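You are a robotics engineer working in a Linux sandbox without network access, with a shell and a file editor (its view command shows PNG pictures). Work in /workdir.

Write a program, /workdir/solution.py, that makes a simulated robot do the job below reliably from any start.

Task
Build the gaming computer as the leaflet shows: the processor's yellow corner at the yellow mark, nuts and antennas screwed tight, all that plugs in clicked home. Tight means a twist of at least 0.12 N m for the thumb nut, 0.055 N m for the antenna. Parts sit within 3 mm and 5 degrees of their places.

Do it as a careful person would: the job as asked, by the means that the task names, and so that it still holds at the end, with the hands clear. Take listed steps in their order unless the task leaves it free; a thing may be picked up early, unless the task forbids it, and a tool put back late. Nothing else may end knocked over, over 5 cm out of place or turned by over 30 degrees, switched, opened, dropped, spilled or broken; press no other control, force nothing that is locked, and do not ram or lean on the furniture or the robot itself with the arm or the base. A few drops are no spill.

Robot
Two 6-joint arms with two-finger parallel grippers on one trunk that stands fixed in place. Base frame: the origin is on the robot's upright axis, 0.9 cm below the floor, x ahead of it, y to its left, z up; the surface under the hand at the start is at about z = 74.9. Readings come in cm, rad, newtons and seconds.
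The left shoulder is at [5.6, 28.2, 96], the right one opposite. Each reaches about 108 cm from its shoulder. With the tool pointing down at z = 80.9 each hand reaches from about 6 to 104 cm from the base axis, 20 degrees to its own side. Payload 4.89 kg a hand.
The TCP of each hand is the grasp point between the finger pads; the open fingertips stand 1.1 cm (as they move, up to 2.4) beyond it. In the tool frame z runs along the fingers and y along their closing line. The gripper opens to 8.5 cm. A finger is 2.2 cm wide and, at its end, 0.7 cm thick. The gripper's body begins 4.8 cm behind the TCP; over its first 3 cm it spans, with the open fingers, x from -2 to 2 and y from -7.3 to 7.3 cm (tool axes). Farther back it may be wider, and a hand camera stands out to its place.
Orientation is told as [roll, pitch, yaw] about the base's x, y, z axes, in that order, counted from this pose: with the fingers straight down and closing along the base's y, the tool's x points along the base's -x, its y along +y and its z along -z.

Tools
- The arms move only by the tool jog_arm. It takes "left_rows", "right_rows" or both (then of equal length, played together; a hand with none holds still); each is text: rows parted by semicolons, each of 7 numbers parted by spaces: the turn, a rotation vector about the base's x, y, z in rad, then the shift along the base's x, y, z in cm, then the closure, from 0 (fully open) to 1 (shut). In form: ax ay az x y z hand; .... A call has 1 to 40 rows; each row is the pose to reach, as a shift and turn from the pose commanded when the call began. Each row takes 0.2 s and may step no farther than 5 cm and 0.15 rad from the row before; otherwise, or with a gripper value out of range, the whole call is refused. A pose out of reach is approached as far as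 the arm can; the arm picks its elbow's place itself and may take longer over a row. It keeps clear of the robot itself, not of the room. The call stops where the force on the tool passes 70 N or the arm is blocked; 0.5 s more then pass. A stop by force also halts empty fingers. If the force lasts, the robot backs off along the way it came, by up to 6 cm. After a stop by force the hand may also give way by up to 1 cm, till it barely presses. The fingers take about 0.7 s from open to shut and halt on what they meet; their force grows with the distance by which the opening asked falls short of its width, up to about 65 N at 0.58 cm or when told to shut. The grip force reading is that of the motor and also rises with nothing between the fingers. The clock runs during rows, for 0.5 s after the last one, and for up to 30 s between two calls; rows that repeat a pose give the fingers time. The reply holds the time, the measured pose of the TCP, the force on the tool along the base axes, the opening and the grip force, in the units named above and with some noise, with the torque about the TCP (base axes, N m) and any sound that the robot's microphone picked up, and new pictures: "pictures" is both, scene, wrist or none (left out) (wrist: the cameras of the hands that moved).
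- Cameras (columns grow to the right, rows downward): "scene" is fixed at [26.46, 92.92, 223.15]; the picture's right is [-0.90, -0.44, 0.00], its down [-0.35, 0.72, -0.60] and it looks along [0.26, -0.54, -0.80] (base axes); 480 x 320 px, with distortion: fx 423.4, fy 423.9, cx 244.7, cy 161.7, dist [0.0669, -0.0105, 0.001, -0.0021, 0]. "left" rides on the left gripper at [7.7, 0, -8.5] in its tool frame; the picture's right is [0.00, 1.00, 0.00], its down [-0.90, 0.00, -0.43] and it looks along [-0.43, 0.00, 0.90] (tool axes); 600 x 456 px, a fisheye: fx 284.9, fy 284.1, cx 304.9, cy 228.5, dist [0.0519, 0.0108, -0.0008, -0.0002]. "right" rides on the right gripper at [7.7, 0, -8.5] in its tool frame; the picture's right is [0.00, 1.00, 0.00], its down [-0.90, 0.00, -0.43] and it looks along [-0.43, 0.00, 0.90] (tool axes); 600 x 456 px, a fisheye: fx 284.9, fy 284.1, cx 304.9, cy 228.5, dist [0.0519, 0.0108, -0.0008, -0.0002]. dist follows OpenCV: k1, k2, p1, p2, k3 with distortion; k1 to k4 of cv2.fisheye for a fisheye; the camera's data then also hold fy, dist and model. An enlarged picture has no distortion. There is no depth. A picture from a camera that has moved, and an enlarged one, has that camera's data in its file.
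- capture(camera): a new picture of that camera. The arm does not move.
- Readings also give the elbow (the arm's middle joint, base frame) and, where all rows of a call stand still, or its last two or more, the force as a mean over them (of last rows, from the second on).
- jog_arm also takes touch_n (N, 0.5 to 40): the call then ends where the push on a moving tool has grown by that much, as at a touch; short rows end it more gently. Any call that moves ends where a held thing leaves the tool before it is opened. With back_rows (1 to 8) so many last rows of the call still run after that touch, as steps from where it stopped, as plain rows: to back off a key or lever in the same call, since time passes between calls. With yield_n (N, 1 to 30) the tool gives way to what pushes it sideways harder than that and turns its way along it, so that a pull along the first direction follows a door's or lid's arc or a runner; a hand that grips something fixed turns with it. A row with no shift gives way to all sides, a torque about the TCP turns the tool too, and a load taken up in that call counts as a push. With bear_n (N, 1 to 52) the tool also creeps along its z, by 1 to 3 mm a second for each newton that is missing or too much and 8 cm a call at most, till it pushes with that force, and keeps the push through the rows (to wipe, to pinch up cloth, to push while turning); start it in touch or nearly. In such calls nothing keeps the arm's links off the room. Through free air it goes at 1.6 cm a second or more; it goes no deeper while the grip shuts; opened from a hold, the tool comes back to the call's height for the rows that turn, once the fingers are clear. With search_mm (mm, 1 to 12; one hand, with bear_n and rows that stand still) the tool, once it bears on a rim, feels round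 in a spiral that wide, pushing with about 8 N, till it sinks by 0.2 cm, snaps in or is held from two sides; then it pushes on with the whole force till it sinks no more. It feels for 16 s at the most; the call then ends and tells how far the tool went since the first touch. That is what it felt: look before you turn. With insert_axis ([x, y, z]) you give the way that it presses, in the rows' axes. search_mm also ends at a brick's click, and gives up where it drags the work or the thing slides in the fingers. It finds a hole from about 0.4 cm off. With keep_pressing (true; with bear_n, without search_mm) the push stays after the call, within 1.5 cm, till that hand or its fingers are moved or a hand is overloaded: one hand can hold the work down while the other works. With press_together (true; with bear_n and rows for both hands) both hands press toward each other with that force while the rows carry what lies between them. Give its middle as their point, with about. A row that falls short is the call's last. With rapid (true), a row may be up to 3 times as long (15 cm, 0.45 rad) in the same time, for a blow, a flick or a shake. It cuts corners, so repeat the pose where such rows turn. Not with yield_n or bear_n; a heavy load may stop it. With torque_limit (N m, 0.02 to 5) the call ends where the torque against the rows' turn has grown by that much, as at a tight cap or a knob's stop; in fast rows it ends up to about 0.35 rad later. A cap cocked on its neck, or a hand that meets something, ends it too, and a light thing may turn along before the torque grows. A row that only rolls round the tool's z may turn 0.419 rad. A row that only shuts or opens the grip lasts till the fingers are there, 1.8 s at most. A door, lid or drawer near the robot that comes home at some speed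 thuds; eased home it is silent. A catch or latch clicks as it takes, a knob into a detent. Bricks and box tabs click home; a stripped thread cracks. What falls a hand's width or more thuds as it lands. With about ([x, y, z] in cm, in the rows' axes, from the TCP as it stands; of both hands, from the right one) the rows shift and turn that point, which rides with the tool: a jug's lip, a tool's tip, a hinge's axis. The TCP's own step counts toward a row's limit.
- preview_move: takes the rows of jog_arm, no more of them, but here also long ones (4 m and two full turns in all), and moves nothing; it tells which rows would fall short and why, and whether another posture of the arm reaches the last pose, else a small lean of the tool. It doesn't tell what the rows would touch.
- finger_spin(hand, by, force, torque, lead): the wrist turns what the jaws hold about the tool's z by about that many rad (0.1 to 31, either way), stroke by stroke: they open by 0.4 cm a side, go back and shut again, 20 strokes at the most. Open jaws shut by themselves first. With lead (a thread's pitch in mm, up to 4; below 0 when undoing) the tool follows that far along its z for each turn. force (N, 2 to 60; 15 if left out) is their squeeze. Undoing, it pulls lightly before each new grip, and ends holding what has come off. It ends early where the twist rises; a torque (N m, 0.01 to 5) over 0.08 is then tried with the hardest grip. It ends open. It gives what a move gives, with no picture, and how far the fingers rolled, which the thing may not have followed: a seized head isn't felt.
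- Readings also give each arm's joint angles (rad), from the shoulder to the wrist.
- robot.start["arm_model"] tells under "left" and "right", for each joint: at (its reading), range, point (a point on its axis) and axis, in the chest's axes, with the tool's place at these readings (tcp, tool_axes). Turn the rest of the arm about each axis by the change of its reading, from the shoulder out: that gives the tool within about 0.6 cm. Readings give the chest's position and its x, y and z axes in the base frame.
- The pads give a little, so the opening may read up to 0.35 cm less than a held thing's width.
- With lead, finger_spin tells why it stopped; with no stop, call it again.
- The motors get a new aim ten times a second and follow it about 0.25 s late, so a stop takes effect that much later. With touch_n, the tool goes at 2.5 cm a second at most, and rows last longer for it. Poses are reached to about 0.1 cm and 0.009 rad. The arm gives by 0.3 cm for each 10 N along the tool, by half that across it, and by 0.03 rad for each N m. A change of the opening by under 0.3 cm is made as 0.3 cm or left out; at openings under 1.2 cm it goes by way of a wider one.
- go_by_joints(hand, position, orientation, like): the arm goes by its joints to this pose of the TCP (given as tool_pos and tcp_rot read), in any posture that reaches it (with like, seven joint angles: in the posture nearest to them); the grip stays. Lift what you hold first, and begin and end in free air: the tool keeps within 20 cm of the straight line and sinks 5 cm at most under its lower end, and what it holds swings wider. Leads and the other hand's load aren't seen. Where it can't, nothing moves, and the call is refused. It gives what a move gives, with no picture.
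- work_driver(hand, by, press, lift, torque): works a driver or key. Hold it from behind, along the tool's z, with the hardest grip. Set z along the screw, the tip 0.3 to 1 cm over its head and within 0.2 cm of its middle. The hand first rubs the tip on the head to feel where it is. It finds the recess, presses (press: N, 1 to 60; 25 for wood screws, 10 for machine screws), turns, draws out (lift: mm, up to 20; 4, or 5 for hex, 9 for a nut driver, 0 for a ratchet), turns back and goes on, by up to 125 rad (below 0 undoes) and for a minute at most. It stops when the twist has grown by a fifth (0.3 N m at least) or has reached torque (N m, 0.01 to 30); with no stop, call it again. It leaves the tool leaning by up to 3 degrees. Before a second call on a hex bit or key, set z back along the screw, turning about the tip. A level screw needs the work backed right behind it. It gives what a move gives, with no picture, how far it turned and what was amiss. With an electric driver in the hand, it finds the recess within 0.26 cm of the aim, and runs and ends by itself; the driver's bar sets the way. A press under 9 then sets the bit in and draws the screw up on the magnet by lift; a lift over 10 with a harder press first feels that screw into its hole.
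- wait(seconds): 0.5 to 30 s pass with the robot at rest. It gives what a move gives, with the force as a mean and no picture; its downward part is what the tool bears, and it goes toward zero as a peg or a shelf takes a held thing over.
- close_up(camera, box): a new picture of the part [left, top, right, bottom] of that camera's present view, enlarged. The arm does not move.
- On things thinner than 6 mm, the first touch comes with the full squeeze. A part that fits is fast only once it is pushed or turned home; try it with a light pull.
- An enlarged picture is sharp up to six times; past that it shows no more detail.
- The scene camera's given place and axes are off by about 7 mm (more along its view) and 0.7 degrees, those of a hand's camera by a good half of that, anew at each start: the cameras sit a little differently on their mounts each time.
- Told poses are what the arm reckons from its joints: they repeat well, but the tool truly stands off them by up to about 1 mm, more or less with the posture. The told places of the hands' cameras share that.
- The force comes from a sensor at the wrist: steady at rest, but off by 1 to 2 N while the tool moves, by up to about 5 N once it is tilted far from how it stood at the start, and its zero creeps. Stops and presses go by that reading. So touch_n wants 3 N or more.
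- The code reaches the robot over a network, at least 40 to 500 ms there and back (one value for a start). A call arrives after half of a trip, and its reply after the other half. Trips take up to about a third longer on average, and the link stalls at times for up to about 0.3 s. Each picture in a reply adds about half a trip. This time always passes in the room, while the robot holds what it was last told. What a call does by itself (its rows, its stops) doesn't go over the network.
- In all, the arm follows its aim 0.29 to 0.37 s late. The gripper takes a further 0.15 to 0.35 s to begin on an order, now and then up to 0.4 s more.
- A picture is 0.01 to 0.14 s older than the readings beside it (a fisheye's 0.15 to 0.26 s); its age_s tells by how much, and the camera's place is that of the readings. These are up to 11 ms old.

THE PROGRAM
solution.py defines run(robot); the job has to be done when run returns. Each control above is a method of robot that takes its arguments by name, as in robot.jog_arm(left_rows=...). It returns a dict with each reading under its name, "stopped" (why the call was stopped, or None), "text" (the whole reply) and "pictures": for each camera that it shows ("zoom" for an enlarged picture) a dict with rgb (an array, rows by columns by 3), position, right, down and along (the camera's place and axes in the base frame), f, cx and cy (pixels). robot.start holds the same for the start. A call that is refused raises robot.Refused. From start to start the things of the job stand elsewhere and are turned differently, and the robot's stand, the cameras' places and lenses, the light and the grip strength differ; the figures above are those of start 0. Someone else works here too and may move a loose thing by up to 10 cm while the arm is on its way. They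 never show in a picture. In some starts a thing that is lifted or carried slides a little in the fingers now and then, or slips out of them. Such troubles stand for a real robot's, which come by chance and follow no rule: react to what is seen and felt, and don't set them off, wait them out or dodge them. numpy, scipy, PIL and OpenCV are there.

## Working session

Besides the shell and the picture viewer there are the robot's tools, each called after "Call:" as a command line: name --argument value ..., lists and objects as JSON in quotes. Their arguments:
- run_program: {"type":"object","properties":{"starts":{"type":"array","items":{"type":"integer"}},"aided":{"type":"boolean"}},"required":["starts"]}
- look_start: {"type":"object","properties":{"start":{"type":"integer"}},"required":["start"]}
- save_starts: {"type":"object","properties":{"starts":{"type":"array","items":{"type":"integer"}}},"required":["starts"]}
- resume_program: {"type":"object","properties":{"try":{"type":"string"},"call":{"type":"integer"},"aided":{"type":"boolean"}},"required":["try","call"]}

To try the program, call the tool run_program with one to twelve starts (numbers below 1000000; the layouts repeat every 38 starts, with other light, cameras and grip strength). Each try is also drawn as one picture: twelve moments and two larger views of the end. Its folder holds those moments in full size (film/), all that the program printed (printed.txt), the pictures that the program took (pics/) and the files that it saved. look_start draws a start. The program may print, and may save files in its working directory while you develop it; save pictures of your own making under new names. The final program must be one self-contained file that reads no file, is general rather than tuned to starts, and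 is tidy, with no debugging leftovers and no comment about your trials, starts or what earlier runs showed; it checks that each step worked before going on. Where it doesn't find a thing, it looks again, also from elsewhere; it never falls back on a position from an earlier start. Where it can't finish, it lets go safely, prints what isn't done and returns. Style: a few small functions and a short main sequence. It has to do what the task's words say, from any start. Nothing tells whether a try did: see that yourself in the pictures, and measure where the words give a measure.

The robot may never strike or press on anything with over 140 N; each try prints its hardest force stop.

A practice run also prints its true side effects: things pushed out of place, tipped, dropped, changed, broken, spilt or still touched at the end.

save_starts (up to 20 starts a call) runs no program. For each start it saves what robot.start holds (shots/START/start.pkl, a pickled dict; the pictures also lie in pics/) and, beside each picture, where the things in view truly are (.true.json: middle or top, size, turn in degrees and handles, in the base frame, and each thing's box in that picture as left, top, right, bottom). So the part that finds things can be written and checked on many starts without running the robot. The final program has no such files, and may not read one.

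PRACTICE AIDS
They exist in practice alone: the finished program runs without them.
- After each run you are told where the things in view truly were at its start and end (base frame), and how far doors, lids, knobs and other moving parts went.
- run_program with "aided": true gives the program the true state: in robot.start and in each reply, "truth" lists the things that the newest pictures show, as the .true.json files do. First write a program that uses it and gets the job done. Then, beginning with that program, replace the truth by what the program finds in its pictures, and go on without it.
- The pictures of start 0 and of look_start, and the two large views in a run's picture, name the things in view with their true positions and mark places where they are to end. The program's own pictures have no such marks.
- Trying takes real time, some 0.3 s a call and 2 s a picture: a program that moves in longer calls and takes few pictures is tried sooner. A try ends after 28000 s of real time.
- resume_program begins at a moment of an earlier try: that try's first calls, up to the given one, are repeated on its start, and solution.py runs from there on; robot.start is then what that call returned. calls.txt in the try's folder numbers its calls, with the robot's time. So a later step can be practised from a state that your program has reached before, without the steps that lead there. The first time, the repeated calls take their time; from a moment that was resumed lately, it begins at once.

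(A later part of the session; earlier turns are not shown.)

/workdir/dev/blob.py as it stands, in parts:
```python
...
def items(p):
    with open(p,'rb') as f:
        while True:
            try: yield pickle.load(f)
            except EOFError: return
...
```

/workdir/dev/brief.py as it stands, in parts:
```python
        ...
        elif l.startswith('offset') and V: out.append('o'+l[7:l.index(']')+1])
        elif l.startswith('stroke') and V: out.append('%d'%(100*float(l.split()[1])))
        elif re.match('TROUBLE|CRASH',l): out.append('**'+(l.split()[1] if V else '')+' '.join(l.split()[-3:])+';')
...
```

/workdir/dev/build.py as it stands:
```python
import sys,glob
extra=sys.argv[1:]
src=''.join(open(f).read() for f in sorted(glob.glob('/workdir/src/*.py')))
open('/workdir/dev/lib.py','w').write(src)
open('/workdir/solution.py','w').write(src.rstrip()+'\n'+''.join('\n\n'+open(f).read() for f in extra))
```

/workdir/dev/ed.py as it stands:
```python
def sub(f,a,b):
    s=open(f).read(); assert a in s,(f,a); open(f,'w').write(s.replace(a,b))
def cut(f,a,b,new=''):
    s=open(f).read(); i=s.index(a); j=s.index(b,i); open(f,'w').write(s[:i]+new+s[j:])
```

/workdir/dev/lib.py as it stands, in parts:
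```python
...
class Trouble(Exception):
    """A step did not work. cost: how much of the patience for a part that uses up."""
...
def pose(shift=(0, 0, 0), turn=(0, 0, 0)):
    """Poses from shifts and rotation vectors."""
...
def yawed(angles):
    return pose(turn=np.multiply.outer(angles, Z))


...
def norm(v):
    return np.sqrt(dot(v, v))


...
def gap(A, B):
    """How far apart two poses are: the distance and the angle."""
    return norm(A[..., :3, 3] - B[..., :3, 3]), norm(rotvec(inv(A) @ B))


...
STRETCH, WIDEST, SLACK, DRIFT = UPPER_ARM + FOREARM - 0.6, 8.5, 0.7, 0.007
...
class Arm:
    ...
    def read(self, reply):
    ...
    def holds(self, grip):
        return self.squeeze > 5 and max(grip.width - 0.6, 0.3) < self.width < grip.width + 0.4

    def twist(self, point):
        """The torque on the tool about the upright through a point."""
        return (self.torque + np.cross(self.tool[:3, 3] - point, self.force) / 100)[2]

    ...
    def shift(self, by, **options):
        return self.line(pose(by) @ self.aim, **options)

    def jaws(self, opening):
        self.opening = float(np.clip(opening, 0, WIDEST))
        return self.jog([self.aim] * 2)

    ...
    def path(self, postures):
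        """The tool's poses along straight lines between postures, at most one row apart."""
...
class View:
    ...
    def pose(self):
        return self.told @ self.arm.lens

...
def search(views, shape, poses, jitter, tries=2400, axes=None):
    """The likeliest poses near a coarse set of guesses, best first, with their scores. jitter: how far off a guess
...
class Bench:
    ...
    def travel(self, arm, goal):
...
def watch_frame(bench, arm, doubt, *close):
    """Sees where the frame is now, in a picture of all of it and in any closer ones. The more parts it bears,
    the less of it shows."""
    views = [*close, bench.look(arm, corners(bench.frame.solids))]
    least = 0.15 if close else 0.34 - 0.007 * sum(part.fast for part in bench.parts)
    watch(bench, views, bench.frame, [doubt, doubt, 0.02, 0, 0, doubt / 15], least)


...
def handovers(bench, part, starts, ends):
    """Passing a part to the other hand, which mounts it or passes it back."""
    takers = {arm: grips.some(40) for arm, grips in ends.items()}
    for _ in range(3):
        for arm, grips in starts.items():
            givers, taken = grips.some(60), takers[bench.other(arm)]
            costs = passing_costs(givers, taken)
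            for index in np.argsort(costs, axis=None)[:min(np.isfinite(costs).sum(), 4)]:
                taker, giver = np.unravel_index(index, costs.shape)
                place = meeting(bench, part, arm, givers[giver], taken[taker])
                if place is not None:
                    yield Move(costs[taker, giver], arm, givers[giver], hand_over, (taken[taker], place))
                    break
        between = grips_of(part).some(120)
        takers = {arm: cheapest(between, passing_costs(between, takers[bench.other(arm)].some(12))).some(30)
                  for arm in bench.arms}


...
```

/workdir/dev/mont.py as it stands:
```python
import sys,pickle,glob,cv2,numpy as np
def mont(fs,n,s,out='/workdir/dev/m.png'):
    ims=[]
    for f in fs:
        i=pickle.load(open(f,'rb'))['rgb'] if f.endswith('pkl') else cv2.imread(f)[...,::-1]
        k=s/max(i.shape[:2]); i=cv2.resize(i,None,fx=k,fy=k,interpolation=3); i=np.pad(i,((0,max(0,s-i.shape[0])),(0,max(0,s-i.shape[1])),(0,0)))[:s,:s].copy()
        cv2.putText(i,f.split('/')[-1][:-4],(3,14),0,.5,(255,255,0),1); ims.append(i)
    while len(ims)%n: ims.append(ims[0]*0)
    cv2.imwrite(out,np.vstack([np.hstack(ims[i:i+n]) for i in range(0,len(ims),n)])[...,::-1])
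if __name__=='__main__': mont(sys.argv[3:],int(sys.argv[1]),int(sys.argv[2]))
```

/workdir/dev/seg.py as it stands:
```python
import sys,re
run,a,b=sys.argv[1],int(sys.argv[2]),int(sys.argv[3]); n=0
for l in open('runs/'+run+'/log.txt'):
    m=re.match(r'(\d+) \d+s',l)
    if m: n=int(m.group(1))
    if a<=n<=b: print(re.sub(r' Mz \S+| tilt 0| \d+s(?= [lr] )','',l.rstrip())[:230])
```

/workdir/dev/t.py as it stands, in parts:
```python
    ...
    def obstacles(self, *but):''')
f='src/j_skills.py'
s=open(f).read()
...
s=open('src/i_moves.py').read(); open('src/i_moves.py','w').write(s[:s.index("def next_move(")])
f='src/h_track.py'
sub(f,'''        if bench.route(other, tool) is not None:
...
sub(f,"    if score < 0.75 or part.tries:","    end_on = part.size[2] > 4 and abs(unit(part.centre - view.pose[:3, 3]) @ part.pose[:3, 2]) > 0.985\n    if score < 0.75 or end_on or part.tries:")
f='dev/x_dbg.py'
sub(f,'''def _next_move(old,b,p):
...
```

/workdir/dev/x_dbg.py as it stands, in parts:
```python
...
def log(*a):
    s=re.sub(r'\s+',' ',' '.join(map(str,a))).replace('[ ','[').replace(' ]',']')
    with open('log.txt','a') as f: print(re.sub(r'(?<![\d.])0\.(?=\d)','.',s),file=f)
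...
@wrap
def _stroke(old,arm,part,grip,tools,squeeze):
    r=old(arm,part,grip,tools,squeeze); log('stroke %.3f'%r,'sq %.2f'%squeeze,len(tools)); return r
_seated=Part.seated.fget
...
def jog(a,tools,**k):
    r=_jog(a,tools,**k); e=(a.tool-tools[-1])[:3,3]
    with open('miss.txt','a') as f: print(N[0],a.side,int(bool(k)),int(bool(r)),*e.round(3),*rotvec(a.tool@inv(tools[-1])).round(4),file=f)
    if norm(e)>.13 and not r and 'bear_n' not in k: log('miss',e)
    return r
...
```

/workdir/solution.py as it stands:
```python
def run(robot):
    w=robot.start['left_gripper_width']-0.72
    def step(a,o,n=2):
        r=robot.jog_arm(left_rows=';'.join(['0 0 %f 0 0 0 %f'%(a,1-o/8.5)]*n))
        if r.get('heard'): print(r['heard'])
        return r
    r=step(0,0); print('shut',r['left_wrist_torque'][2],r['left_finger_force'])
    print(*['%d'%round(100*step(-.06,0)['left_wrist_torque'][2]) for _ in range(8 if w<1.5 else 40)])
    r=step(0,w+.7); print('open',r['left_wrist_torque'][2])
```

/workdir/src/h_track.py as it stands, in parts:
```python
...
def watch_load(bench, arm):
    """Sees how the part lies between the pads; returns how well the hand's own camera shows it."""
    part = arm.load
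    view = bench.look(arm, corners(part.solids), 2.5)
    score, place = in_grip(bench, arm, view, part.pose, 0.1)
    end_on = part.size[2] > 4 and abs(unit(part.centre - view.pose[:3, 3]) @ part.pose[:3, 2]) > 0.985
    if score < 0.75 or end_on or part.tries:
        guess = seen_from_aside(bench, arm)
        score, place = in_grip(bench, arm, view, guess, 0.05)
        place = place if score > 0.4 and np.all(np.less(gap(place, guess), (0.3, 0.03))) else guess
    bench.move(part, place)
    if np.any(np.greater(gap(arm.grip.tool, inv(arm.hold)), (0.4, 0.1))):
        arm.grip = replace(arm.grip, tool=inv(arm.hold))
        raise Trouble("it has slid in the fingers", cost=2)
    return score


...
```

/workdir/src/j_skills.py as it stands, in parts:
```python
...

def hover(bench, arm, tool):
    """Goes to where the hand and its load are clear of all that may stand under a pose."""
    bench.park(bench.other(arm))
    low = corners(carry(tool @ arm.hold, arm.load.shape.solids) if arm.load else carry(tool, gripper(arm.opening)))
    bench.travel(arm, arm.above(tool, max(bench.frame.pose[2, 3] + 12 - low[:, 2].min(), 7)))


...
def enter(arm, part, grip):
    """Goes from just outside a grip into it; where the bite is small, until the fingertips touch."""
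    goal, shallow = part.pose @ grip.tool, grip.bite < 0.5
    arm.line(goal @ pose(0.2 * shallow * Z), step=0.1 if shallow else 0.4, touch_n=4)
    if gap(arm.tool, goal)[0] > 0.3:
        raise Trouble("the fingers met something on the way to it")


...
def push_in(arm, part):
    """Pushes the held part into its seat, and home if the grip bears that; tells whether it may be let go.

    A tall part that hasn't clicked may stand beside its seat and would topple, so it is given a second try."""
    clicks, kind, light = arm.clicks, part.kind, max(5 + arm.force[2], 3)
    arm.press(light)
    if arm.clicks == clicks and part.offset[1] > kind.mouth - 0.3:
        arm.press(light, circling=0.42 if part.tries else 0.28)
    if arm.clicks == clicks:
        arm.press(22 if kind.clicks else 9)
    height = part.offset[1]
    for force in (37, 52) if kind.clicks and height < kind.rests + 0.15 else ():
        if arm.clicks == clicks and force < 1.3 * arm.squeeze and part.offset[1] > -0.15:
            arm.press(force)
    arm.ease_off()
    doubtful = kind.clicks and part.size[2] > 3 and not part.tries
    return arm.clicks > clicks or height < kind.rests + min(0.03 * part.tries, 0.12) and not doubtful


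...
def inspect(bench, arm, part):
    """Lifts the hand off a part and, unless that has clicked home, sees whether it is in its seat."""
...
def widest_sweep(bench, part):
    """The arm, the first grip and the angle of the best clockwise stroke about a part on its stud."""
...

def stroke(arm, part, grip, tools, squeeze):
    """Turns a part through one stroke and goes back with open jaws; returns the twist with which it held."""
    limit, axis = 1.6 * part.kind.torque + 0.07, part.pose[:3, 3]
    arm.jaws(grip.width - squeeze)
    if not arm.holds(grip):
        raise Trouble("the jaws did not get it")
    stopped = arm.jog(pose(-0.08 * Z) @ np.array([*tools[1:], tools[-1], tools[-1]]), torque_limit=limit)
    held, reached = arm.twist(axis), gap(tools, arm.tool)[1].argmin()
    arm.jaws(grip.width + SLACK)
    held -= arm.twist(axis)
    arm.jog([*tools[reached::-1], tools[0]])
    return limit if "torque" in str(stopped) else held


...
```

```bash
cd /workdir && cat > /tmp/e2.py <<'EOF'
import sys; sys.path.insert(0,'dev')
from ed import *
s=open('src/j_skills.py').read(); i=s.index('def stroke(')
open('src/j_skills.py','w').write(s[:i]+'''def stroke(arm, part, grip, sweep, squeeze, gently):
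    """Turns a part through one stroke and goes back with open jaws; returns the twist with which it held.

    A stop by torque turns the part back a little and may be a false alarm, so it only counts as stiff. A gentle
    stroke goes step by step instead, till the twist is well over tight."""
    angles = np.arange(0, min(sweep, 0.8), 0.06) if gently else np.linspace(0, sweep, int(sweep / 0.12) + 2)
    tools, axis, limit = part.pose @ yawed(-angles) @ grip.tool, part.pose[:3, 3], 1.7 * part.kind.torque + 0.08
    idle, lowered = arm.twist(axis), pose(-0.08 * Z) @ tools[1:]
    arm.jaws(grip.width - squeeze)
    if not arm.holds(grip):
        raise Trouble("the jaws did not get it")
    for tool in lowered:
        if gently and arm.twist(axis) < idle + limit:
            arm.jog([tool] * 2)
    stopped = not gently and arm.jog([*lowered, lowered[-1], lowered[-1]], torque_limit=limit)
    held, reached = arm.twist(axis), gap(tools, arm.tool)[1].argmin()
    arm.jaws(grip.width + SLACK)
    held -= arm.twist(axis)
    arm.jog([*tools[reached::-1], tools[0]])
    return STIFF if stopped else held


def tight(twists, torque):
    """Whether the last two strokes held with well over this twist or, as in a weak grip, most with just over it."""
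    over = np.array(twists[-10:]) > torque + 0.02
    return min(twists[-2:]) > 1.4 * torque + 0.04 or over[-1] and over.sum() > 5


def screw_tight(bench, part):
    """Turns a part down its stud, and more gently with an ever firmer grip once it gets stiff."""
    part.pose = pose(0.15 * Z) @ part.home
    arm, grip, sweep = widest_sweep(bench, part)
    arm.opening, squeeze, twists = grip.width + SLACK, 0.33, [0]
    hover(bench, arm, part.pose @ grip.tool)
    watch_frame(bench, arm, 0.25)
    bench.travel(arm, pose((grip.bite + 0.8) * Z) @ part.pose @ grip.tool)
    try:
        enter(arm, part, grip)
        while not tight(twists, part.kind.torque):
            if len(twists) > 20 + 70 / sweep:
                raise Trouble("it does not get tight")
            twists.append(stroke(arm, part, grip, sweep, squeeze, gently=twists[-1] >= STIFF))
            squeeze += 0.06 * (twists[-1] >= STIFF or len(twists) * sweep > 60)
    finally:
        arm.opening = grip.width + SLACK
        inspect(bench, arm, part)
    part.fast = True


''')
sub('src/j_skills.py','''def hover(''','''STIFF = 0.05


def hover(''')
sub('src/j_skills.py','''    if arm.clicks == clicks:
        arm.shift(-0.35 * Z, step=0.05, rest=4)
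''','''    for _ in range(3):
        if arm.clicks == clicks and 45 < arm.force[2] < 64:
            arm.shift(-0.35 * Z, step=0.05, rest=4)
''')
sub('dev/x_dbg.py','''def _stroke(old,arm,part,grip,tools,squeeze):
    r=old(arm,part,grip,tools,squeeze); log('stroke %.3f'%r,'sq %.2f'%squeeze,len(tools)); return r''','''def _stroke(old,arm,part,grip,sweep,squeeze,gently):
    r=old(arm,part,grip,sweep,squeeze,gently); log('stroke %.3f'%r,'sq %.2f'%squeeze,'g' if gently else '!' if r==STIFF else '-'); return r''')
sub('dev/brief.py',"out.append('%d'%(100*float(l.split()[1])))","out.append('%d'%(100*float(l.split()[1]))+l[-1]*(l[-1] in 'g!'))")
sub('dev/brief.py',"s=re.sub(r'( .{4,60}?)\\1{1,}',r'\\1…',s)","s=re.sub(r'( [^0-9-].{3,60}?)\\1{1,}(?= )',r'\\1…',s)")
EOF
python /tmp/e2.py; python dev/seg.py 028_start128 503 520 | cut -c1-150
```

```text
503 l 2 [88.7 -11.48 85.79] F [-1. 1.8 -.1] w 1.32 .0
miss [-.03 -.05 -.13]
504 l 8 touch_n=4 [88.68 -11.44 83.] F [-.8 1.6 -.1] w 1.32 .1
miss [-.05 -.01 -.12]
505 l 2 [88.68 -11.45 83.01] F [-.6 1.9 -.2] w .65 44.6
506 l 7 [88.69 -11.49 86.05] F [-1.2 1.8 -1.1] w .65 45.0
507 l 21 [86.49 17.66 94.58] F [-1.3 .5 -1.4] w .65 44.8
watch frame .45/.68 [.08 -.02 -.02] [0. 0. -.1] TRUE [-.06 -.09 -.35]
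in_grip .37/.86 [0. .01 .06] [.2 -.4 0.] TRUE [.02 6.2 -10.26]
510 l 4 [86.57 17.69 87.78] F [-1.9 1.1 4.9] w .65 45.4
miss [-.05 -0. .19]
watch frame .49/.64 [0. .02 -.01] [0. 0. -.1] TRUE [-.06 -.11 -.33]
in_grip .39/.79 [.02 0. .01] [0. -.2 -0.] TRUE [-.07 6.2 -3.48]
513 l 3 [86.69 17.7 87.79] F [-1.7 1.2 19.3] w .65 44.6
514 l 2 [86.81 17.72 87.7] F [1.6 1.9 38.1] w .65 44.9
515 l 6 bear_n=43.1 [86.67 17.72 87.72] F [5.3 -.5 41.7] w .65 44.6
height [.41 3.57 .04]
516 l 36 bear_n=43.1 [86.67 17.72 87.66] F [6.7 .1 42.9] w .65 44.9
height [.44 3.52 .04]
517 l 6 bear_n=22 [86.72 17.71 87.65] F [6.7 .8 21.8] w .65 44.4
height [.44 3.5 .04]
518 l 6 bear_n=1.5 [86.53 17.72 87.63] F [.3 .1 1.2] w .65 45.0
height [.1 3.37 0.]
519 l 6 [86.52 17.71 89.96] F [-1.3 .9 -1.9] w .65 44.6
miss [-.01 -.01 -.17]
TROUBLE 519 orange drive it does not go into its seat
plan left mount .0 z [.5 0. -.87] w .65
520 l 4 [86.56 17.71 94.52] F [-1.3 .2 -2.] w .65 45.2
watch frame .44/.67 [-.02 -.02 -.02] [0. 0. .1] TRUE [-.04 -.1 -.32]
in_grip .38/.79 [-.03 0. 0.] [-0. .1 .1] TRUE [.03 6.17 -10.18]
```

```bash
cd /workdir && python dev/seg.py 028_start128 521 527 | grep -E "aside|in_grip" | cut -c1-150; ls runs/028_start128 | grep -E "^[aw]05[012]"; python dev/mont.py 3 450 runs/028_start128/w0509_drive.jpg runs/028_start128/w0522_drive.jpg runs/028_start128/a052[345]_drive.jpg
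```

```text
aside .01/.18 .46/1.12 [-.87 .01 -1.88] [.1 2. -.1] TRUE [.88 6.17 -8.3]
in_grip .50/1.16 [.07 0. .02] [0. -.5 -0.] TRUE [.81 6.16 -8.31]
in_grip .57/1.26 [.06 .01 -0.] [.1 -.4 -.1] TRUE [-.06 6.19 -10.07]
a0525_drive.jpg
w0500_drive.jpg
w0502_drive.jpg
w0509_drive.jpg
w0512_drive.jpg
w0522_drive.jpg
w0525_drive.jpg
w0528_drive.jpg
```

View /workdir/dev/m.png

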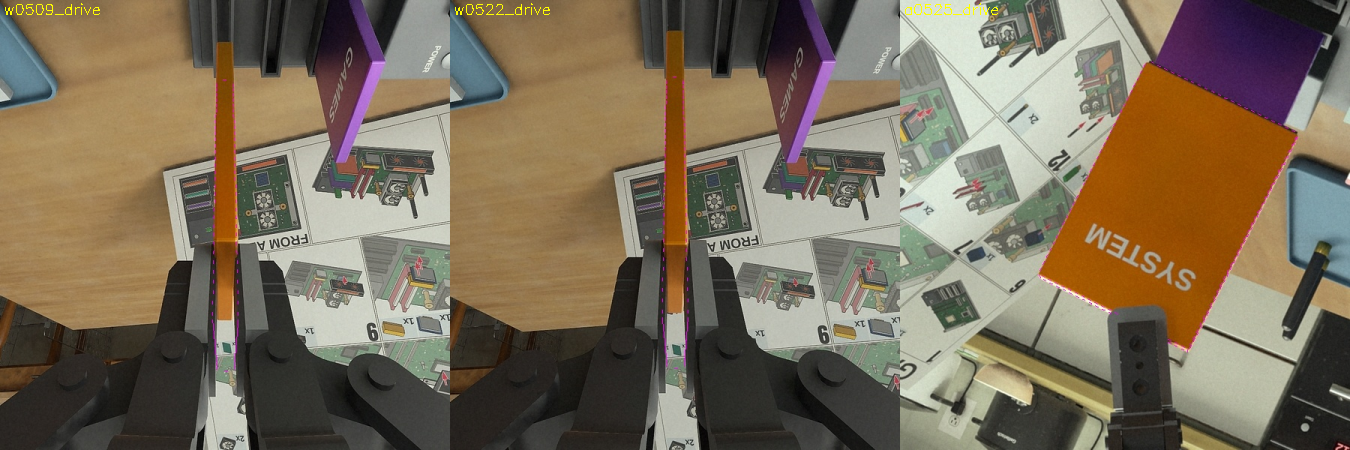

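```bash
cd /workdir && python - <<'EOF'
import glob,re,collections,numpy as np
S=collections.defaultdict(list); A=collections.defaultdict(list); slid=[]
for run in sorted(glob.glob('runs/02[3-8]_*')):
    for seg in open(run+'/log.txt').read().split('=====')[1:]:
        name=' '.join(w for w in seg.split('\n')[0].split()[:-1] if w not in('first','second','purple','orange','teal'))
        m=re.search(r'in_grip \S+?/(\S+)',seg)
        if m: S[name].append(float(m.group(1)))
        for m in re.finditer(r'aside \S+?/(\S+) \S+?/(\S+) \[(.*?)\] \[(.*?)\]',seg):
            a,b=float(m.group(1)),float(m.group(2)); A[name].append(max(a,b))
            d=np.linalg.norm([float(x) for x in m.group(3).split()]); t=np.linalg.norm([float(x) for x in m.group(4).split()])
            if d>.3 or t>4: slid.append('%s:%s %.1f/%.0f(%.2f,%.2f)'%(run[6:8]+run[14:],name.split()[-1],d,t,a,b))
for k,v in S.items(): print(k,len(v),np.percentile(v,[0,5,25,50,100]).round(2),'| aside',len(A[k]),np.percentile(A[k] or [0],[0,25,50]).round(2))
print(*slid,sep='; ')
EOF
```

```text
processor 42 [0.63 0.76 0.95 1.09 1.26] | aside 7 [0.44 0.5  0.55]
cooler 38 [0.78 0.94 1.   1.06 1.13] | aside 0 [0. 0. 0.]
thumb nut 53 [0.43 0.71 0.95 1.01 1.23] | aside 4 [0.64 0.66 0.72]
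graphics card 53 [0.36 0.59 0.74 0.85 1.2 ] | aside 59 [0.53 0.7  0.77]
drive 84 [0.53 0.86 1.04 1.18 1.42] | aside 60 [0.56 0.92 1.13]
fan 54 [0.83 0.86 1.01 1.08 1.32] | aside 30 [0.67 0.72 0.74]
flash key 25 [0.67 0.74 0.9  0.99 1.27] | aside 2 [0.9 0.9 0.9]
heat sink 34 [0.6  0.85 1.13 1.2  1.31] | aside 7 [0.68 0.72 0.81]
memory stick 72 [0.24 0.47 0.59 0.66 1.35] | aside 62 [0.94 1.01 1.06]
antenna 52 [0.58 0.71 0.75 0.78 0.9 ] | aside 17 [0.71 0.81 0.85]
sound card 27 [0.8  0.81 0.87 0.89 1.25] | aside 5 [0.62 1.01 1.05]
power module 27 [0.71 0.78 0.88 0.93 1.11] | aside 1 [0.87 0.87 0.87]
2313:processor 0.3/7(0.55,0.86); 2313:fan 0.3/1(0.73,0.33); 2321:drive 3.6/1(0.59,0.93); 2321:drive 3.6/1(0.38,1.14); 236:drive 0.3/0(0.61,0.61); 236:drive 0.4/0(0.54,0.56); 236:drive 0.5/0(1.11,1.33); 236:drive 0.4/1(1.25,1.18); 2442:processor 0.1/8(0.31,0.84); 2442:drive 0.9/6(0.32,1.25); 2457:stick 0.5/1(0.95,0.96); 2460:sink 0.4/2(0.94,0.30); 2779:card 0.6/1(0.70,0.69); 2784:stick 0.7/0(0.27,1.09); 2788:drive 0.5/1(1.03,1.06); 2789:card 0.3/4(0.57,0.58); 2797:drive 0.4/2(0.99,1.15); 28128:drive 2.1/2(0.18,1.12); 28137:card 0.6/0(1.02,1.05)
```

```bash
cd /workdir && cat > /tmp/e3.py <<'EOF'
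import sys; sys.path.insert(0,'dev')
from ed import *
sub('src/h_track.py','''    if score < 0.75 or end_on or part.tries:
''','''    edge_on = arm.grip.width < 0.1 * part.size.max()
    if score < 0.75 or end_on or edge_on or part.tries:
''')
sub('src/j_skills.py','max(5 + arm.force[2], 3)','float(np.clip(5 + arm.force[2], 3, 10))')
EOF
python /tmp/e3.py; python dev/build.py; python dev/unused.py; awk 'length > 120 {print FILENAME": "FNR": "length}' src/*.py; python dev/build.py dev/x_dbg.py
python dev/blob.py runs/028_start119 99 && python dev/build.py dev/x_dbg.py dev/x_blob.py && cat >> solution.py <<'EOF'
@wrap
def _install(old,b,p):
    if 'fan' in p.name: raise Trouble('enough')
    old(b,p)
EOF
```

```text
unused def __getitem__
unused def __len__
[(28, 'adjust'), (27, 'likeness'), (26, 'fit'), (23, 'prism'), (22, 'press_home'), (22, 'advance'), (21, 'settle'), (21, 'evidence')] 194
```

Call:
resume_program --try "028_start119" --call 99

```text
start 119: the program ran to its end; ended at 1537 s after 633 calls; force stops 0; side effects: none; picture: runs/033_start119/film.png
truly, at the start (base frame, cm): computer frame middle [81.8, 3.2, 75.3], turned 177.0 degrees; processor middle [71.9, 46.4, 74.5], turned -93.0 degrees; cooler middle [75.5, 34.7, 75.2], turned -93.0 degrees; thumb nut middle [77.7, 48.0, 75.6], turned -93.0 degrees; cooler fan middle [88.1, 37.2, 74.2], turned -93.0 degrees; antenna middle [90.6, 47.3, 77.8], turned -93.0 degrees; thumb nut middle [77.5, 43.5, 75.6], turned -93.0 degrees; cooler fan middle [87.7, 30.5, 74.2], turned -93.0 degrees; antenna middle [90.4, 42.8, 77.8], turned -93.0 degrees; small heat sink middle [84.1, 45.4, 74.2], turned -93.0 degrees; memory stick middle [80.0, -15.8, 75.4], turned -89.0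 degrees; memory stick middle [80.1, -19.8, 75.4], turned -89.0 degrees; power module middle [74.4, -31.6, 75.2], turned -89.0 degrees; sound card middle [78.2, -31.5, 76.0], turned -89.0 degrees; graphics card middle [93.8, -22.6, 76.9], turned -89.0 degrees; purple drive middle [82.2, -30.9, 78.4], turned -89.0 degrees
truly, at the end (base frame, cm): computer frame middle [81.5, 3.2, 75.3], turned 176.0 degrees; processor middle [89.0, -0.9, 75.6], turned 176.0 degrees; cooler middle [89.0, -0.8, 77.5], turned 176.0 degrees; thumb nut middle [84.1, -0.6, 78.6], turned 142.0 degrees; cooler fan middle [88.1, 37.2, 74.2], turned -93.0 degrees; antenna middle [90.6, 47.3, 77.8], turned -93.0 degrees; thumb nut middle [94.0, -1.2, 78.5], turned 7.0 degrees; cooler fan middle [87.7, 30.5, 74.2], turned -93.0 degrees; antenna middle [90.4, 42.8, 77.8], turned -93.0 degrees; small heat sink middle [84.1, 45.4, 74.2], turned -93.0 degrees; memory stick middle [80.0, -15.8, 75.4], turned -89.0 degrees; memory stick middle [80.1, -19.8, 75.4], turned -89.0 degrees; power module middle [74.4, -31.6, 75.2], turned -89.0 degrees; sound card middle [78.2, -31.5, 76.0], turned -89.0 degrees; graphics card middle [93.8, -22.6, 76.9], turned -89.0 degrees; purple drive middle [82.2, -30.9, 78.4], turned -89.0 degrees
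Stopped: enough. Not done: first fan, second fan, heat sink, first memory stick, second memory stick, power module, sound card, graphics card, purple drive, orange drive, teal drive, flash key, first antenna, second antenna
```

```bash
cd /workdir && V=1 python dev/brief.py runs/033_*
```

```text
## runs/033_start119
nut 99: -6 0 0 4 3 -1 0 2 1 3 0 -2 1 5 -2g 4 -6 0 -1 3 6 0g 7 11g -4g -5 -3 -4 -3 -6 -4 -3 -2 -1 0 0 3 -1 0 2 1 1 2 7 15g 19g 18g 23g 26g o[.02 -.04 0.]
nut 400: L-mount-1. p6 h.97 p6 h.36 p9 h.36 p1 h.36 o[.04 .28 0.] 1 0 1 -1 0 -1 0 1 2 9 4g 0 -1 -1 1 4 7 16g 13g 10g -3g 8 1g 5! 6g 9g 7g 13g 19g 18g 21g 21g o[.02 -.01 .01] 1537s
```

```bash
cd /workdir && cat > /tmp/e4.py <<'EOF'
import sys; sys.path.insert(0,'dev')
from ed import *
cut('src/j_skills.py','def stroke(','def tight(','''def stroke(arm, part, grip, sweep, squeeze, gently):
    """Turns a part through one stroke and goes back with open jaws; returns the most twist that it bore at rest.

    A stop by torque turns the part back a little and may be a false alarm, so it only counts as stiff. A gentle
    stroke goes step by step instead, till the twist is well over tight."""
    angles = np.arange(0, min(sweep, 0.8), 0.06) if gently else np.linspace(0, sweep, int(sweep / 0.12) + 2)
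    tools, axis, limit = part.pose @ yawed(-angles) @ grip.tool, part.pose[:3, 3], 1.7 * part.kind.torque + 0.08
    idle, lowered = arm.twist(axis), pose(-0.08 * Z) @ tools
    arm.jaws(grip.width - squeeze)
    if not arm.holds(grip):
        raise Trouble("the jaws did not get it")
    stopped = not gently and arm.jog([*lowered[1:], lowered[-1], lowered[-1]], torque_limit=limit)
    twists = [arm.twist(axis)]
    while gently and len(twists) < len(tools) and twists[-1] < idle + limit:
        arm.jog([lowered[len(twists)]] * 2)
        twists.append(arm.twist(axis))
    arm.jaws(grip.width + SLACK)
    borne = twists[::-1] - np.linspace(arm.twist(axis), idle, len(twists))
    arm.jog([*tools[gap(tools, arm.tool)[1].argmin()::-1], tools[0]])
    return STIFF if stopped else np.minimum(borne[1:], borne[:-1]).max(initial=borne[0])


''')
sub('src/j_skills.py','''            twists.append(stroke(arm, part, grip, sweep, squeeze, gently=twists[-1] >= STIFF))
''','''            gently = twists[-1] >= STIFF or len(twists) % 6 == 0
            twists.append(stroke(arm, part, grip, sweep, squeeze, gently))
''')
sub('src/j_skills.py','''"""Whether the last two strokes held with well over this twist or, as in a weak grip, most with just over it."""''','''"""Whether the last two strokes bore well over this twist or, as in a weak grip, most of them just over it."""''')
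EOF
python /tmp/e4.py; awk 'length > 120 {print FILENAME": "FNR": "length}' src/*.py; python dev/build.py dev/x_dbg.py dev/x_blob.py && cat >> solution.py <<'EOF'
@wrap
def _install(old,b,p):
    if 'fan' in p.name: raise Trouble('enough')
    old(b,p)
EOF
```

```text
(no output)
```

Call:
resume_program --try "028_start119" --call 99

```text
start 119: the program ran to its end; ended at 1309 s after 637 calls; force stops 0; side effects: none; picture: runs/034_start119/film.png
truly, at the start (base frame, cm): computer frame middle [81.8, 3.2, 75.3], turned 177.0 degrees; processor middle [71.9, 46.4, 74.5], turned -93.0 degrees; cooler middle [75.5, 34.7, 75.2], turned -93.0 degrees; thumb nut middle [77.7, 48.0, 75.6], turned -93.0 degrees; cooler fan middle [88.1, 37.2, 74.2], turned -93.0 degrees; antenna middle [90.6, 47.3, 77.8], turned -93.0 degrees; thumb nut middle [77.5, 43.5, 75.6], turned -93.0 degrees; cooler fan middle [87.7, 30.5, 74.2], turned -93.0 degrees; antenna middle [90.4, 42.8, 77.8], turned -93.0 degrees; small heat sink middle [84.1, 45.4, 74.2], turned -93.0 degrees; memory stick middle [80.0, -15.8, 75.4], turned -89.0 degrees; memory stick middle [80.1, -19.8, 75.4], turned -89.0 degrees; power module middle [74.4, -31.6, 75.2], turned -89.0 degrees; sound card middle [78.2, -31.5, 76.0], turned -89.0 degrees; graphics card middle [93.8, -22.6, 76.9], turned -89.0 degrees; purple drive middle [82.2, -30.9, 78.4], turned -89.0 degrees
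truly, at the end (base frame, cm): computer frame middle [81.6, 3.2, 75.3], turned 176.0 degrees; cooler middle [89.1, -0.7, 77.5], turned 176.0 degrees; thumb nut middle [84.2, -0.5, 78.6], turned 153.0 degrees; cooler fan middle [88.1, 37.2, 74.2], turned -93.0 degrees; antenna middle [90.6, 47.3, 77.8], turned -93.0 degrees; thumb nut middle [94.1, -1.1, 78.5], turned 18.0 degrees; cooler fan middle [87.7, 30.5, 74.2], turned -93.0 degrees; antenna middle [90.4, 42.8, 77.8], turned -93.0 degrees; small heat sink middle [84.1, 45.4, 74.2], turned -93.0 degrees; memory stick middle [80.0, -15.8, 75.4], turned -89.0 degrees; memory stick middle [80.1, -19.8, 75.4], turned -89.0 degrees; power module middle [74.4, -31.6, 75.2], turned -89.0 degrees; sound card middle [78.2, -31.5, 76.0], turned -89.0 degrees; graphics card middle [93.8, -22.6, 76.9], turned -89.0 degrees; purple drive middle [82.2, -30.9, 78.4], turned -89.0 degrees; teal drive middle [89.3, -30.7, 78.4], turned -89.0 degrees
Stopped: enough. Not done: first fan, second fan, heat sink, first memory stick, second memory stick, power module, sound card, graphics card, purple drive, orange drive, teal drive, flash key, first antenna, second antenna
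```

```bash
cd /workdir && V=1 python dev/brief.py $(ls -d runs/0*_start119 | tail -1)
```

```text
## runs/034_start119
nut 99: 0 0 0 0 5 4g 0 2 0 1 0 6g 6g 5g 3g -1 1 0g 9 8g 4g -2 0 4g 1 3 -2 5 9g 12g 14g 14g 21g 22g o[.02 -.05 0.]
nut 424: L-mount-1. p6 h.98 p6 h.36 p9 h.36 p1 h.36 o[.04 .28 0.] 1 0 1 0 -1 1g 1 -1 0 5 13g 11g 12g 13g 12g 12g 13g 14g 15g 19g 19g 17g 17g 22g o[.02 .02 .01] 1309s
```

```bash
cd /workdir; ls; ls src dev; wc -l src/*; ls runs | tail -20
```

```text
dev
pics
runs
shots
solution.py
src
start0
dev:
M0.pk
a1.py
a2.py
after.py
ba.py
ba2.py
blob.py
brief.py
build.py
cal.py
cal2.py
cal3.py
card.py
card2.py
cards.pk
cases.py
cl.py
col.py
comp.py
crop.py
d1.py
d2.py
d3.py
dims.py
dry.py
ds.py
ed.py
ev.py
ev.sh
ev2.py
ev3.py
ev4.py
fitlib.py
fr.png
frame1.pk
frameT.pk
he0.pk
he006.pk
he007.pk
layout.py
leaf.png
lf.py
lf2.py
lf3.py
lib.py
lib0.py
loc.py
lt.png
m.png
m1.py
m2.py
m3.py
m4.py
m5.py
m6.py
mA.png
mB.png
mC.png
mont.py
ov.py
pads.py
pads2.py
part.sh
plan.py
poses0.pk
pushes.py
rt.png
seg.py
sh.out
sh.pkl
sh.py
sh2.py
sim.py
slots.pk
sp.py
stitch.py
strokes.py
sw.py
t.py
t2.py
tab.py
tab2.py
top.py
tt.py
unused.py
vt.py
x_blob.py
x_cal.py
x_cfg.py
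x_crack.py
x_dbg.py
x_drag.py
x_mech.py
x_sub.py
x_survey.py

src:
a_geom.py
b_shapes.py
c_arm.py
d_world.py
e_plan.py
f_vision.py
g_bench.py
h_survey.py
h_track.py
i_moves.py
j_skills.py
k_main.py
   139 src/a_geom.py
   248 src/b_shapes.py
   173 src/c_arm.py
    56 src/d_world.py
   101 src/e_plan.py
   234 src/f_vision.py
   120 src/g_bench.py
   143 src/h_survey.py
   255 src/h_track.py
   204 src/i_moves.py
   313 src/j_skills.py
    75 src/k_main.py
  2061 total
027_start94
027_start97
028_start116
028_start118
028_start119
028_start121
028_start124
028_start125
028_start128
028_start129
028_start131
028_start133
028_start136
028_start137
029_start124
030_start124
031_start124
032_start124
033_start119
034_start119
```

```bash
cd /workdir; cat dev/build.py; cat dev/x_dbg.py; cat src/k_main.py
```

```text
import sys,glob
extra=sys.argv[1:]
src=''.join(open(f).read() for f in sorted(glob.glob('/workdir/src/*.py')))
open('/workdir/dev/lib.py','w').write(src)
open('/workdir/solution.py','w').write(src.rstrip()+'\n'+''.join('\n\n'+open(f).read() for f in extra))
import pickle,re,time,types,traceback
np.set_printoptions(precision=2,suppress=True,linewidth=220)
CAP=4000; N=[0]; TRUTH=[]; CASES=[]
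def log(*a):
    s=re.sub(r'\s+',' ',' '.join(map(str,a))).replace('[ ','[').replace(' ]',']')
    with open('log.txt','a') as f: print(re.sub(r'(?<![\d.])0\.(?=\d)','.',s),file=f)
def true_off(thing,place):
    c=apply(place,thing.middle); L=[t for t in TRUTH if thing.name.split()[-1] in t['name'] and 'centre' in t]
    if not L: return ''
    t=min(L,key=lambda t:norm(c-t['centre'])); return 'TRUE %s tilt %s'%((t['centre']-c).round(2),t.get('tilt'))
def overlay(bench,views,thing,place,tag):
  for i,v in enumerate(views):
    im=np.ascontiguousarray(v.rgb[...,::-1]); P=inv(v.pose)@place; blockers=np.concatenate([o.solids for o in bench.things if o is not thing])
    try:
        px,tn,*_=edge_rows(v,thing.shape,np.concatenate([blockers,v.blockers]),P,[P])
        for p,t in zip(px,tn): cv2.line(im,tuple(np.rint((p-2*t)*16).astype(int).tolist()),tuple(np.rint((p+2*t)*16).astype(int).tolist()),(255,0,255),1,8,4)
    except Exception as e: pass
    cv2.imwrite('%s%04d%s_%s.jpg'%(tag,N[0],'abc'[i]*(len(views)>1),thing.name.split()[-1]),im)
def wrap(f):
    old=globals()[f.__name__[1:]]; globals()[f.__name__[1:]]=functools.wraps(old)(lambda *a,**k:f(old,*a,**k))
SC=[]
@wrap
def _placed(old,*a,**k):
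    r=old(*a,**k); SC.append('%.2f'%r[1]); return r
@wrap
def _judged(old,*a,**k):
    r=old(*a,**k); SC[-1]+='/%.2f'%r[0]; return r
def record(bench,views,thing,sigma,axes,**k):
    with open('cases.pkl','ab') as f: pickle.dump(dict(n=N[0],views=[(v.n,v.pose,v.focal,v.middle,v.blockers.astype('f4')) for v in views],name=thing.name,poses=[t.pose for t in bench.things],k=bench.frame.scale,sigma=sigma,axes=axes,truth=[t for t in TRUTH if thing.name.split()[-1] in t['name']],**k),f)
def moved(thing,A,B): return apply(B,thing.middle)-apply(A,thing.middle),np.degrees(rotvec(B@inv(A))).round(1),true_off(thing,B)
@wrap
def _watch(old,bench,views,thing,sigma,*a,**k):
    T=thing.pose; SC.clear(); record(bench,views,thing,sigma,None,kind='watch')
    try: old(bench,views,thing,sigma,*a,**k)
    finally:
        log('watch',thing.name,*SC,*moved(thing,T,thing.pose))
        if thing.lost or thing is not bench.frame: overlay(bench,views[-1:],thing,thing.pose,'w')
@wrap
def _in_grip(old,bench,arm,view,guess,doubt):
    SC.clear(); record(bench,[view],arm.load,doubt*np.array([1,.1,1,.05,.25,.05]),arm.pads,kind='grip',guess=guess); r=old(bench,arm,view,guess,doubt)
    log('in_grip',*SC,*moved(arm.load,guess,r[1])); overlay(bench,[view],arm.load,r[1],'w'); return r
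SV=[]
@wrap
def _side_view(old,bench,arm):
    SV[:]=[old(bench,arm)]; record(bench,SV,arm.load,None,arm.pads,kind='side'); return SV[0]
@wrap
def _seen_from_aside(old,bench,arm):
    SC.clear(); SV.clear(); p=arm.load; P=p.pose
    try: P=old(bench,arm); return P
    finally: log('aside',*SC,*moved(p,p.pose,P)); overlay(bench,SV,p,P,'a')
@wrap
def _spot(old,bench,views,part,middle,radius):
    record(bench,views,part,None,None,kind='spot',middle=middle); return old(bench,views,part,middle,radius)
@wrap
def _sharpen(old,bench,views,part,guess):
    SC.clear(); record(bench,views,part,None,None,kind='sharpen',guess=guess); r=old(bench,views,part,guess); log('sharpen',*SC,apply(r[1],part.middle),'up',r[1][2,:3],true_off(part,r[1])); overlay(bench,views,part,r[1],'s'); return r
@wrap
def _adjust(old,b,*a):
    SC.clear(); old(b,*a); log('adjust',*SC,'k %.4f'%b.frame.scale,true_off(b.frame,b.frame.pose))
@wrap
def _perform(old,b,p,M):
    M=list(M)
    if M: m=min(M,key=lambda m:m.cost); log('plan',m.arm.side,m.skill.__name__,'%.1f'%m.cost,'' if m.grip is None else 'z %s w %.2f'%(m.grip.tool[:3,2],m.grip.width))
    old(b,p,M)
@wrap
def _stroke(old,arm,part,grip,sweep,squeeze,gently):
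    r=old(arm,part,grip,sweep,squeeze,gently); log('stroke %.3f'%r,'sq %.2f'%squeeze,'g' if gently else '!' if r==STIFF else '-'); return r
_seated=Part.seated.fget
def seated(p): log('offset',np.array(p.offset),p.fast); return _seated(p)
Part.seated=property(seated)
_jog=Arm.jog
def jog(a,tools,**k):
    r=_jog(a,tools,**k); e=(a.tool-tools[-1])[:3,3]
    with open('miss.txt','a') as f: print(N[0],a.side,int(bool(k)),int(bool(r)),*e.round(3),*rotvec(a.tool@inv(tools[-1])).round(4),file=f)
    if norm(e)>.13 and not r and 'bear_n' not in k: log('miss',e)
    return r
Arm.jog=jog
@wrap
def _advance(old,b,p):
    if not any(a.load for a in b.arms): snap(b)
    try: old(b,p)
    except (Trouble,b.robot.Refused) as e: log('TROUBLE',N[0],p.name,e); raise
@wrap
def _install(old,b,p):
    if not p.fast: log('=====',p.name,N[0]); old(b,p)
_look=Bench.look
def look(b,*a,**k):
    v=_look(b,*a,**k); v.n=N[0]; return v
Bench.look=look
_press=Arm.press
def press(a,*x,**k):
    _press(a,*x,**k)
    if a.load: log('height',np.array(a.load.offset))
Arm.press=press
class Spy:
    def __init__(s,r): s.r=r; s.start=r.start; s.Refused=r.Refused
    def __getattr__(s,n):
        def f(**k):
            r=getattr(s.r,n)(**k); N[0]+=1
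            if r.get('clock',0)>CAP: raise RuntimeError('clock cap')
            if 'truth' in r: TRUTH[:]=r['truth'] if isinstance(r['truth'],list) else r['truth']['things']
            if n not in('close_up','preview_move'):
                sd=k.get('hand') or ('left' if 'left_rows' in k else 'right')
                ex={a[-11:]:b for a,b in r.items() if not re.match('left|right|chest|clock|text|pictures|truth|stop',a)}
                st=(r['stopped'] or '').replace('the force on the tool changed by as much as was asked','touch').split('; the commanded')[0].replace('stopped in ','')
                log(N[0],'%.0fs'%r['clock'],sd[0],k.get(sd+'_rows','').count(';')+1,*['%s=%s'%x for x in k.items() if 'rows' not in x[0] and x[0] not in('hand','insert_axis')],np.array(r[sd+'_tool_pos']),'F',np.array(r[sd+'_force']),'Mz',r[sd+'_wrist_torque'][2],'w',r[sd+'_gripper_width'],r[sd+'_finger_force'],st[:250],ex or '',*[l for l in r['text'].split('\n') if not re.match('left|right|chest|clock|stop|heard|the (left|right) tool went',l)])
            return r
        return f
def snap(b):
    sp=b.robot; st=dict(start={k:v for k,v in sp.start.items() if k not in('truth','text','arm_model')},n=N[0],k=b.frame.scale,lens=[a.lens for a in b.arms],op=[a.opening for a in b.arms],aim=[a.aim for a in b.arms],poses=[t.pose for t in b.things],lk=b.things[1].scale,
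       parts=[(p.fast,p.lost,p.strayed,b.things.index(p.holder) if p.holder in b.things else None) for p in b.parts])
    st['start']['pictures']={k:{a:(c.shape if a=='rgb' else c) for a,c in v.items()} for k,v in st['start']['pictures'].items()}
    with open('snaps.pkl','ab') as f: pickle.dump(st,f)
    log('snap',N[0])
B=[]
@wrap
def _look_around(old,b):
    B.append(b)
    if 'STATE' not in globals(): return old(b)
    st=STATE; k=st['k']; P=st['poses']
    b.things=[Thing('frame',FRAME,k,P[0]),Thing('leaflet',LEAFLET,st['lk'],P[1]),Thing('left tray',LEFT_TRAY,k,P[2]),Thing('right tray',RIGHT_TRAY,k,P[3])]; b.frame=b.things[0]; b.trays=b.things[2:]
    b.parts=parts_in(dict(left=b.things[2],right=b.things[3]),b.frame); b.things+=b.parts
    for p,T,(d,l,sy,h) in zip(b.parts,P[4:],st['parts']): p.pose,p.fast,p.lost,p.strayed,p.holder=T,d,l,sy,None if h is None else b.things[h]
    for a,l,o,m in zip(b.arms,st['lens'],st['op'],st['aim']): a.lens,a.opening,a.aim,a.tool,a.width=l,o,m,m,o
@wrap
def _run(old,robot):
    sp=Spy(robot)
    if 'BLOB' in globals():
        import base64; st=globals()['STATE']=pickle.loads(base64.b64decode(BLOB)); sp.start=st['start']; N[0]=st['n']
        for v in sp.start['pictures'].values(): v['rgb']=np.zeros(v['rgb'],np.uint8)
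    try: old(sp)
    except Exception: log('CRASH',traceback.format_exc()); print(traceback.format_exc()[-700:])
# --------------------------------------------------------------------------------------------------------- job

def perform(bench, part, moves):
    """Carries out the cheapest of these moves."""
    move = min(moves, key=lambda each: each.cost + part.whim(), default=None)
    if move is None:
        raise Trouble("no way to move it was found")
    if move.grip is not None and part.holder is not move.arm:
        approach(bench, move.arm, part, move.grip)
        lift(move.arm, part, move.grip)
    move.skill(bench, move.arm, part, *move.goal)


def advance(bench, part):
    """Takes a part one move nearer to being fast in its seat, and then puts back what had to make room.

    A fallen part that gives trouble may lean on the others of its step, so these are mounted first."""
    lost = [holder for holder in (bench.frame, *bench.trays) if holder.lost]
    alike = [other for other in bench.parts if other.holder in bench.trays and np.allclose(other.size, part.size)]
    if lost:
        refind(bench, lost[0])
    elif part.fast:
        perform(bench, part, ways_back(bench, bench.displaced()))
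    elif part.lost and part.holder in bench.arms:
        lay_down(bench, part.holder)
    elif part.setbacks > 2 and not part.holder and alike:
        install(bench, alike[0])
    elif part.lost:
        locate(bench, part)
    elif part.holder is bench.frame and part.kind.torque:
        screw_tight(bench, part)
    elif part.holder is bench.frame and part.kind.clicks:
        press_home(bench, part)
    else:
        perform(bench, part, ways_to_seat(bench, part))


def install(bench, part):
    patience, fumbles = 70, 0
    while patience >= 0 and (not part.fast or bench.displaced()):
        try:
            advance(bench, part)
            patience -= 1
        except (Trouble, bench.robot.Refused) as trouble:
            print(f"Trying the {part.name} again: {trouble}")
            fumbles = fumbles + 1 if part.holder in bench.arms else 0
            part.lost = not part.fast and not 0 < fumbles < 5
            part.setbacks += 1
            bench.frame.lost |= part.setbacks == 3
            patience -= getattr(trouble, "cost", 4)
    if not part.fast:
        raise Trouble(f"the {part.name} could not be mounted")


def clear_hands(bench):
    for arm in bench.arms:
        try:
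            if arm.load:
                lay_down(bench, arm)
            bench.park(arm)
        except (Trouble, bench.robot.Refused) as trouble:
            print(f"Clearing the {arm.side} hand: {trouble}")


def run(robot):
    bench = Bench(robot)
    try:
        look_around(bench)
        for part in bench.parts:
            install(bench, part)
        print("The computer is built" + (", but a tray is not back in its place." if bench.displaced() else "."))
    except (Trouble, robot.Refused) as trouble:
        mounted = [part.name for part in bench.parts if part.fast]
        print(f"Stopped: {trouble}. Not done:", ", ".join(step[0] for step in STEPS if step[0] not in mounted))
    clear_hands(bench)
```

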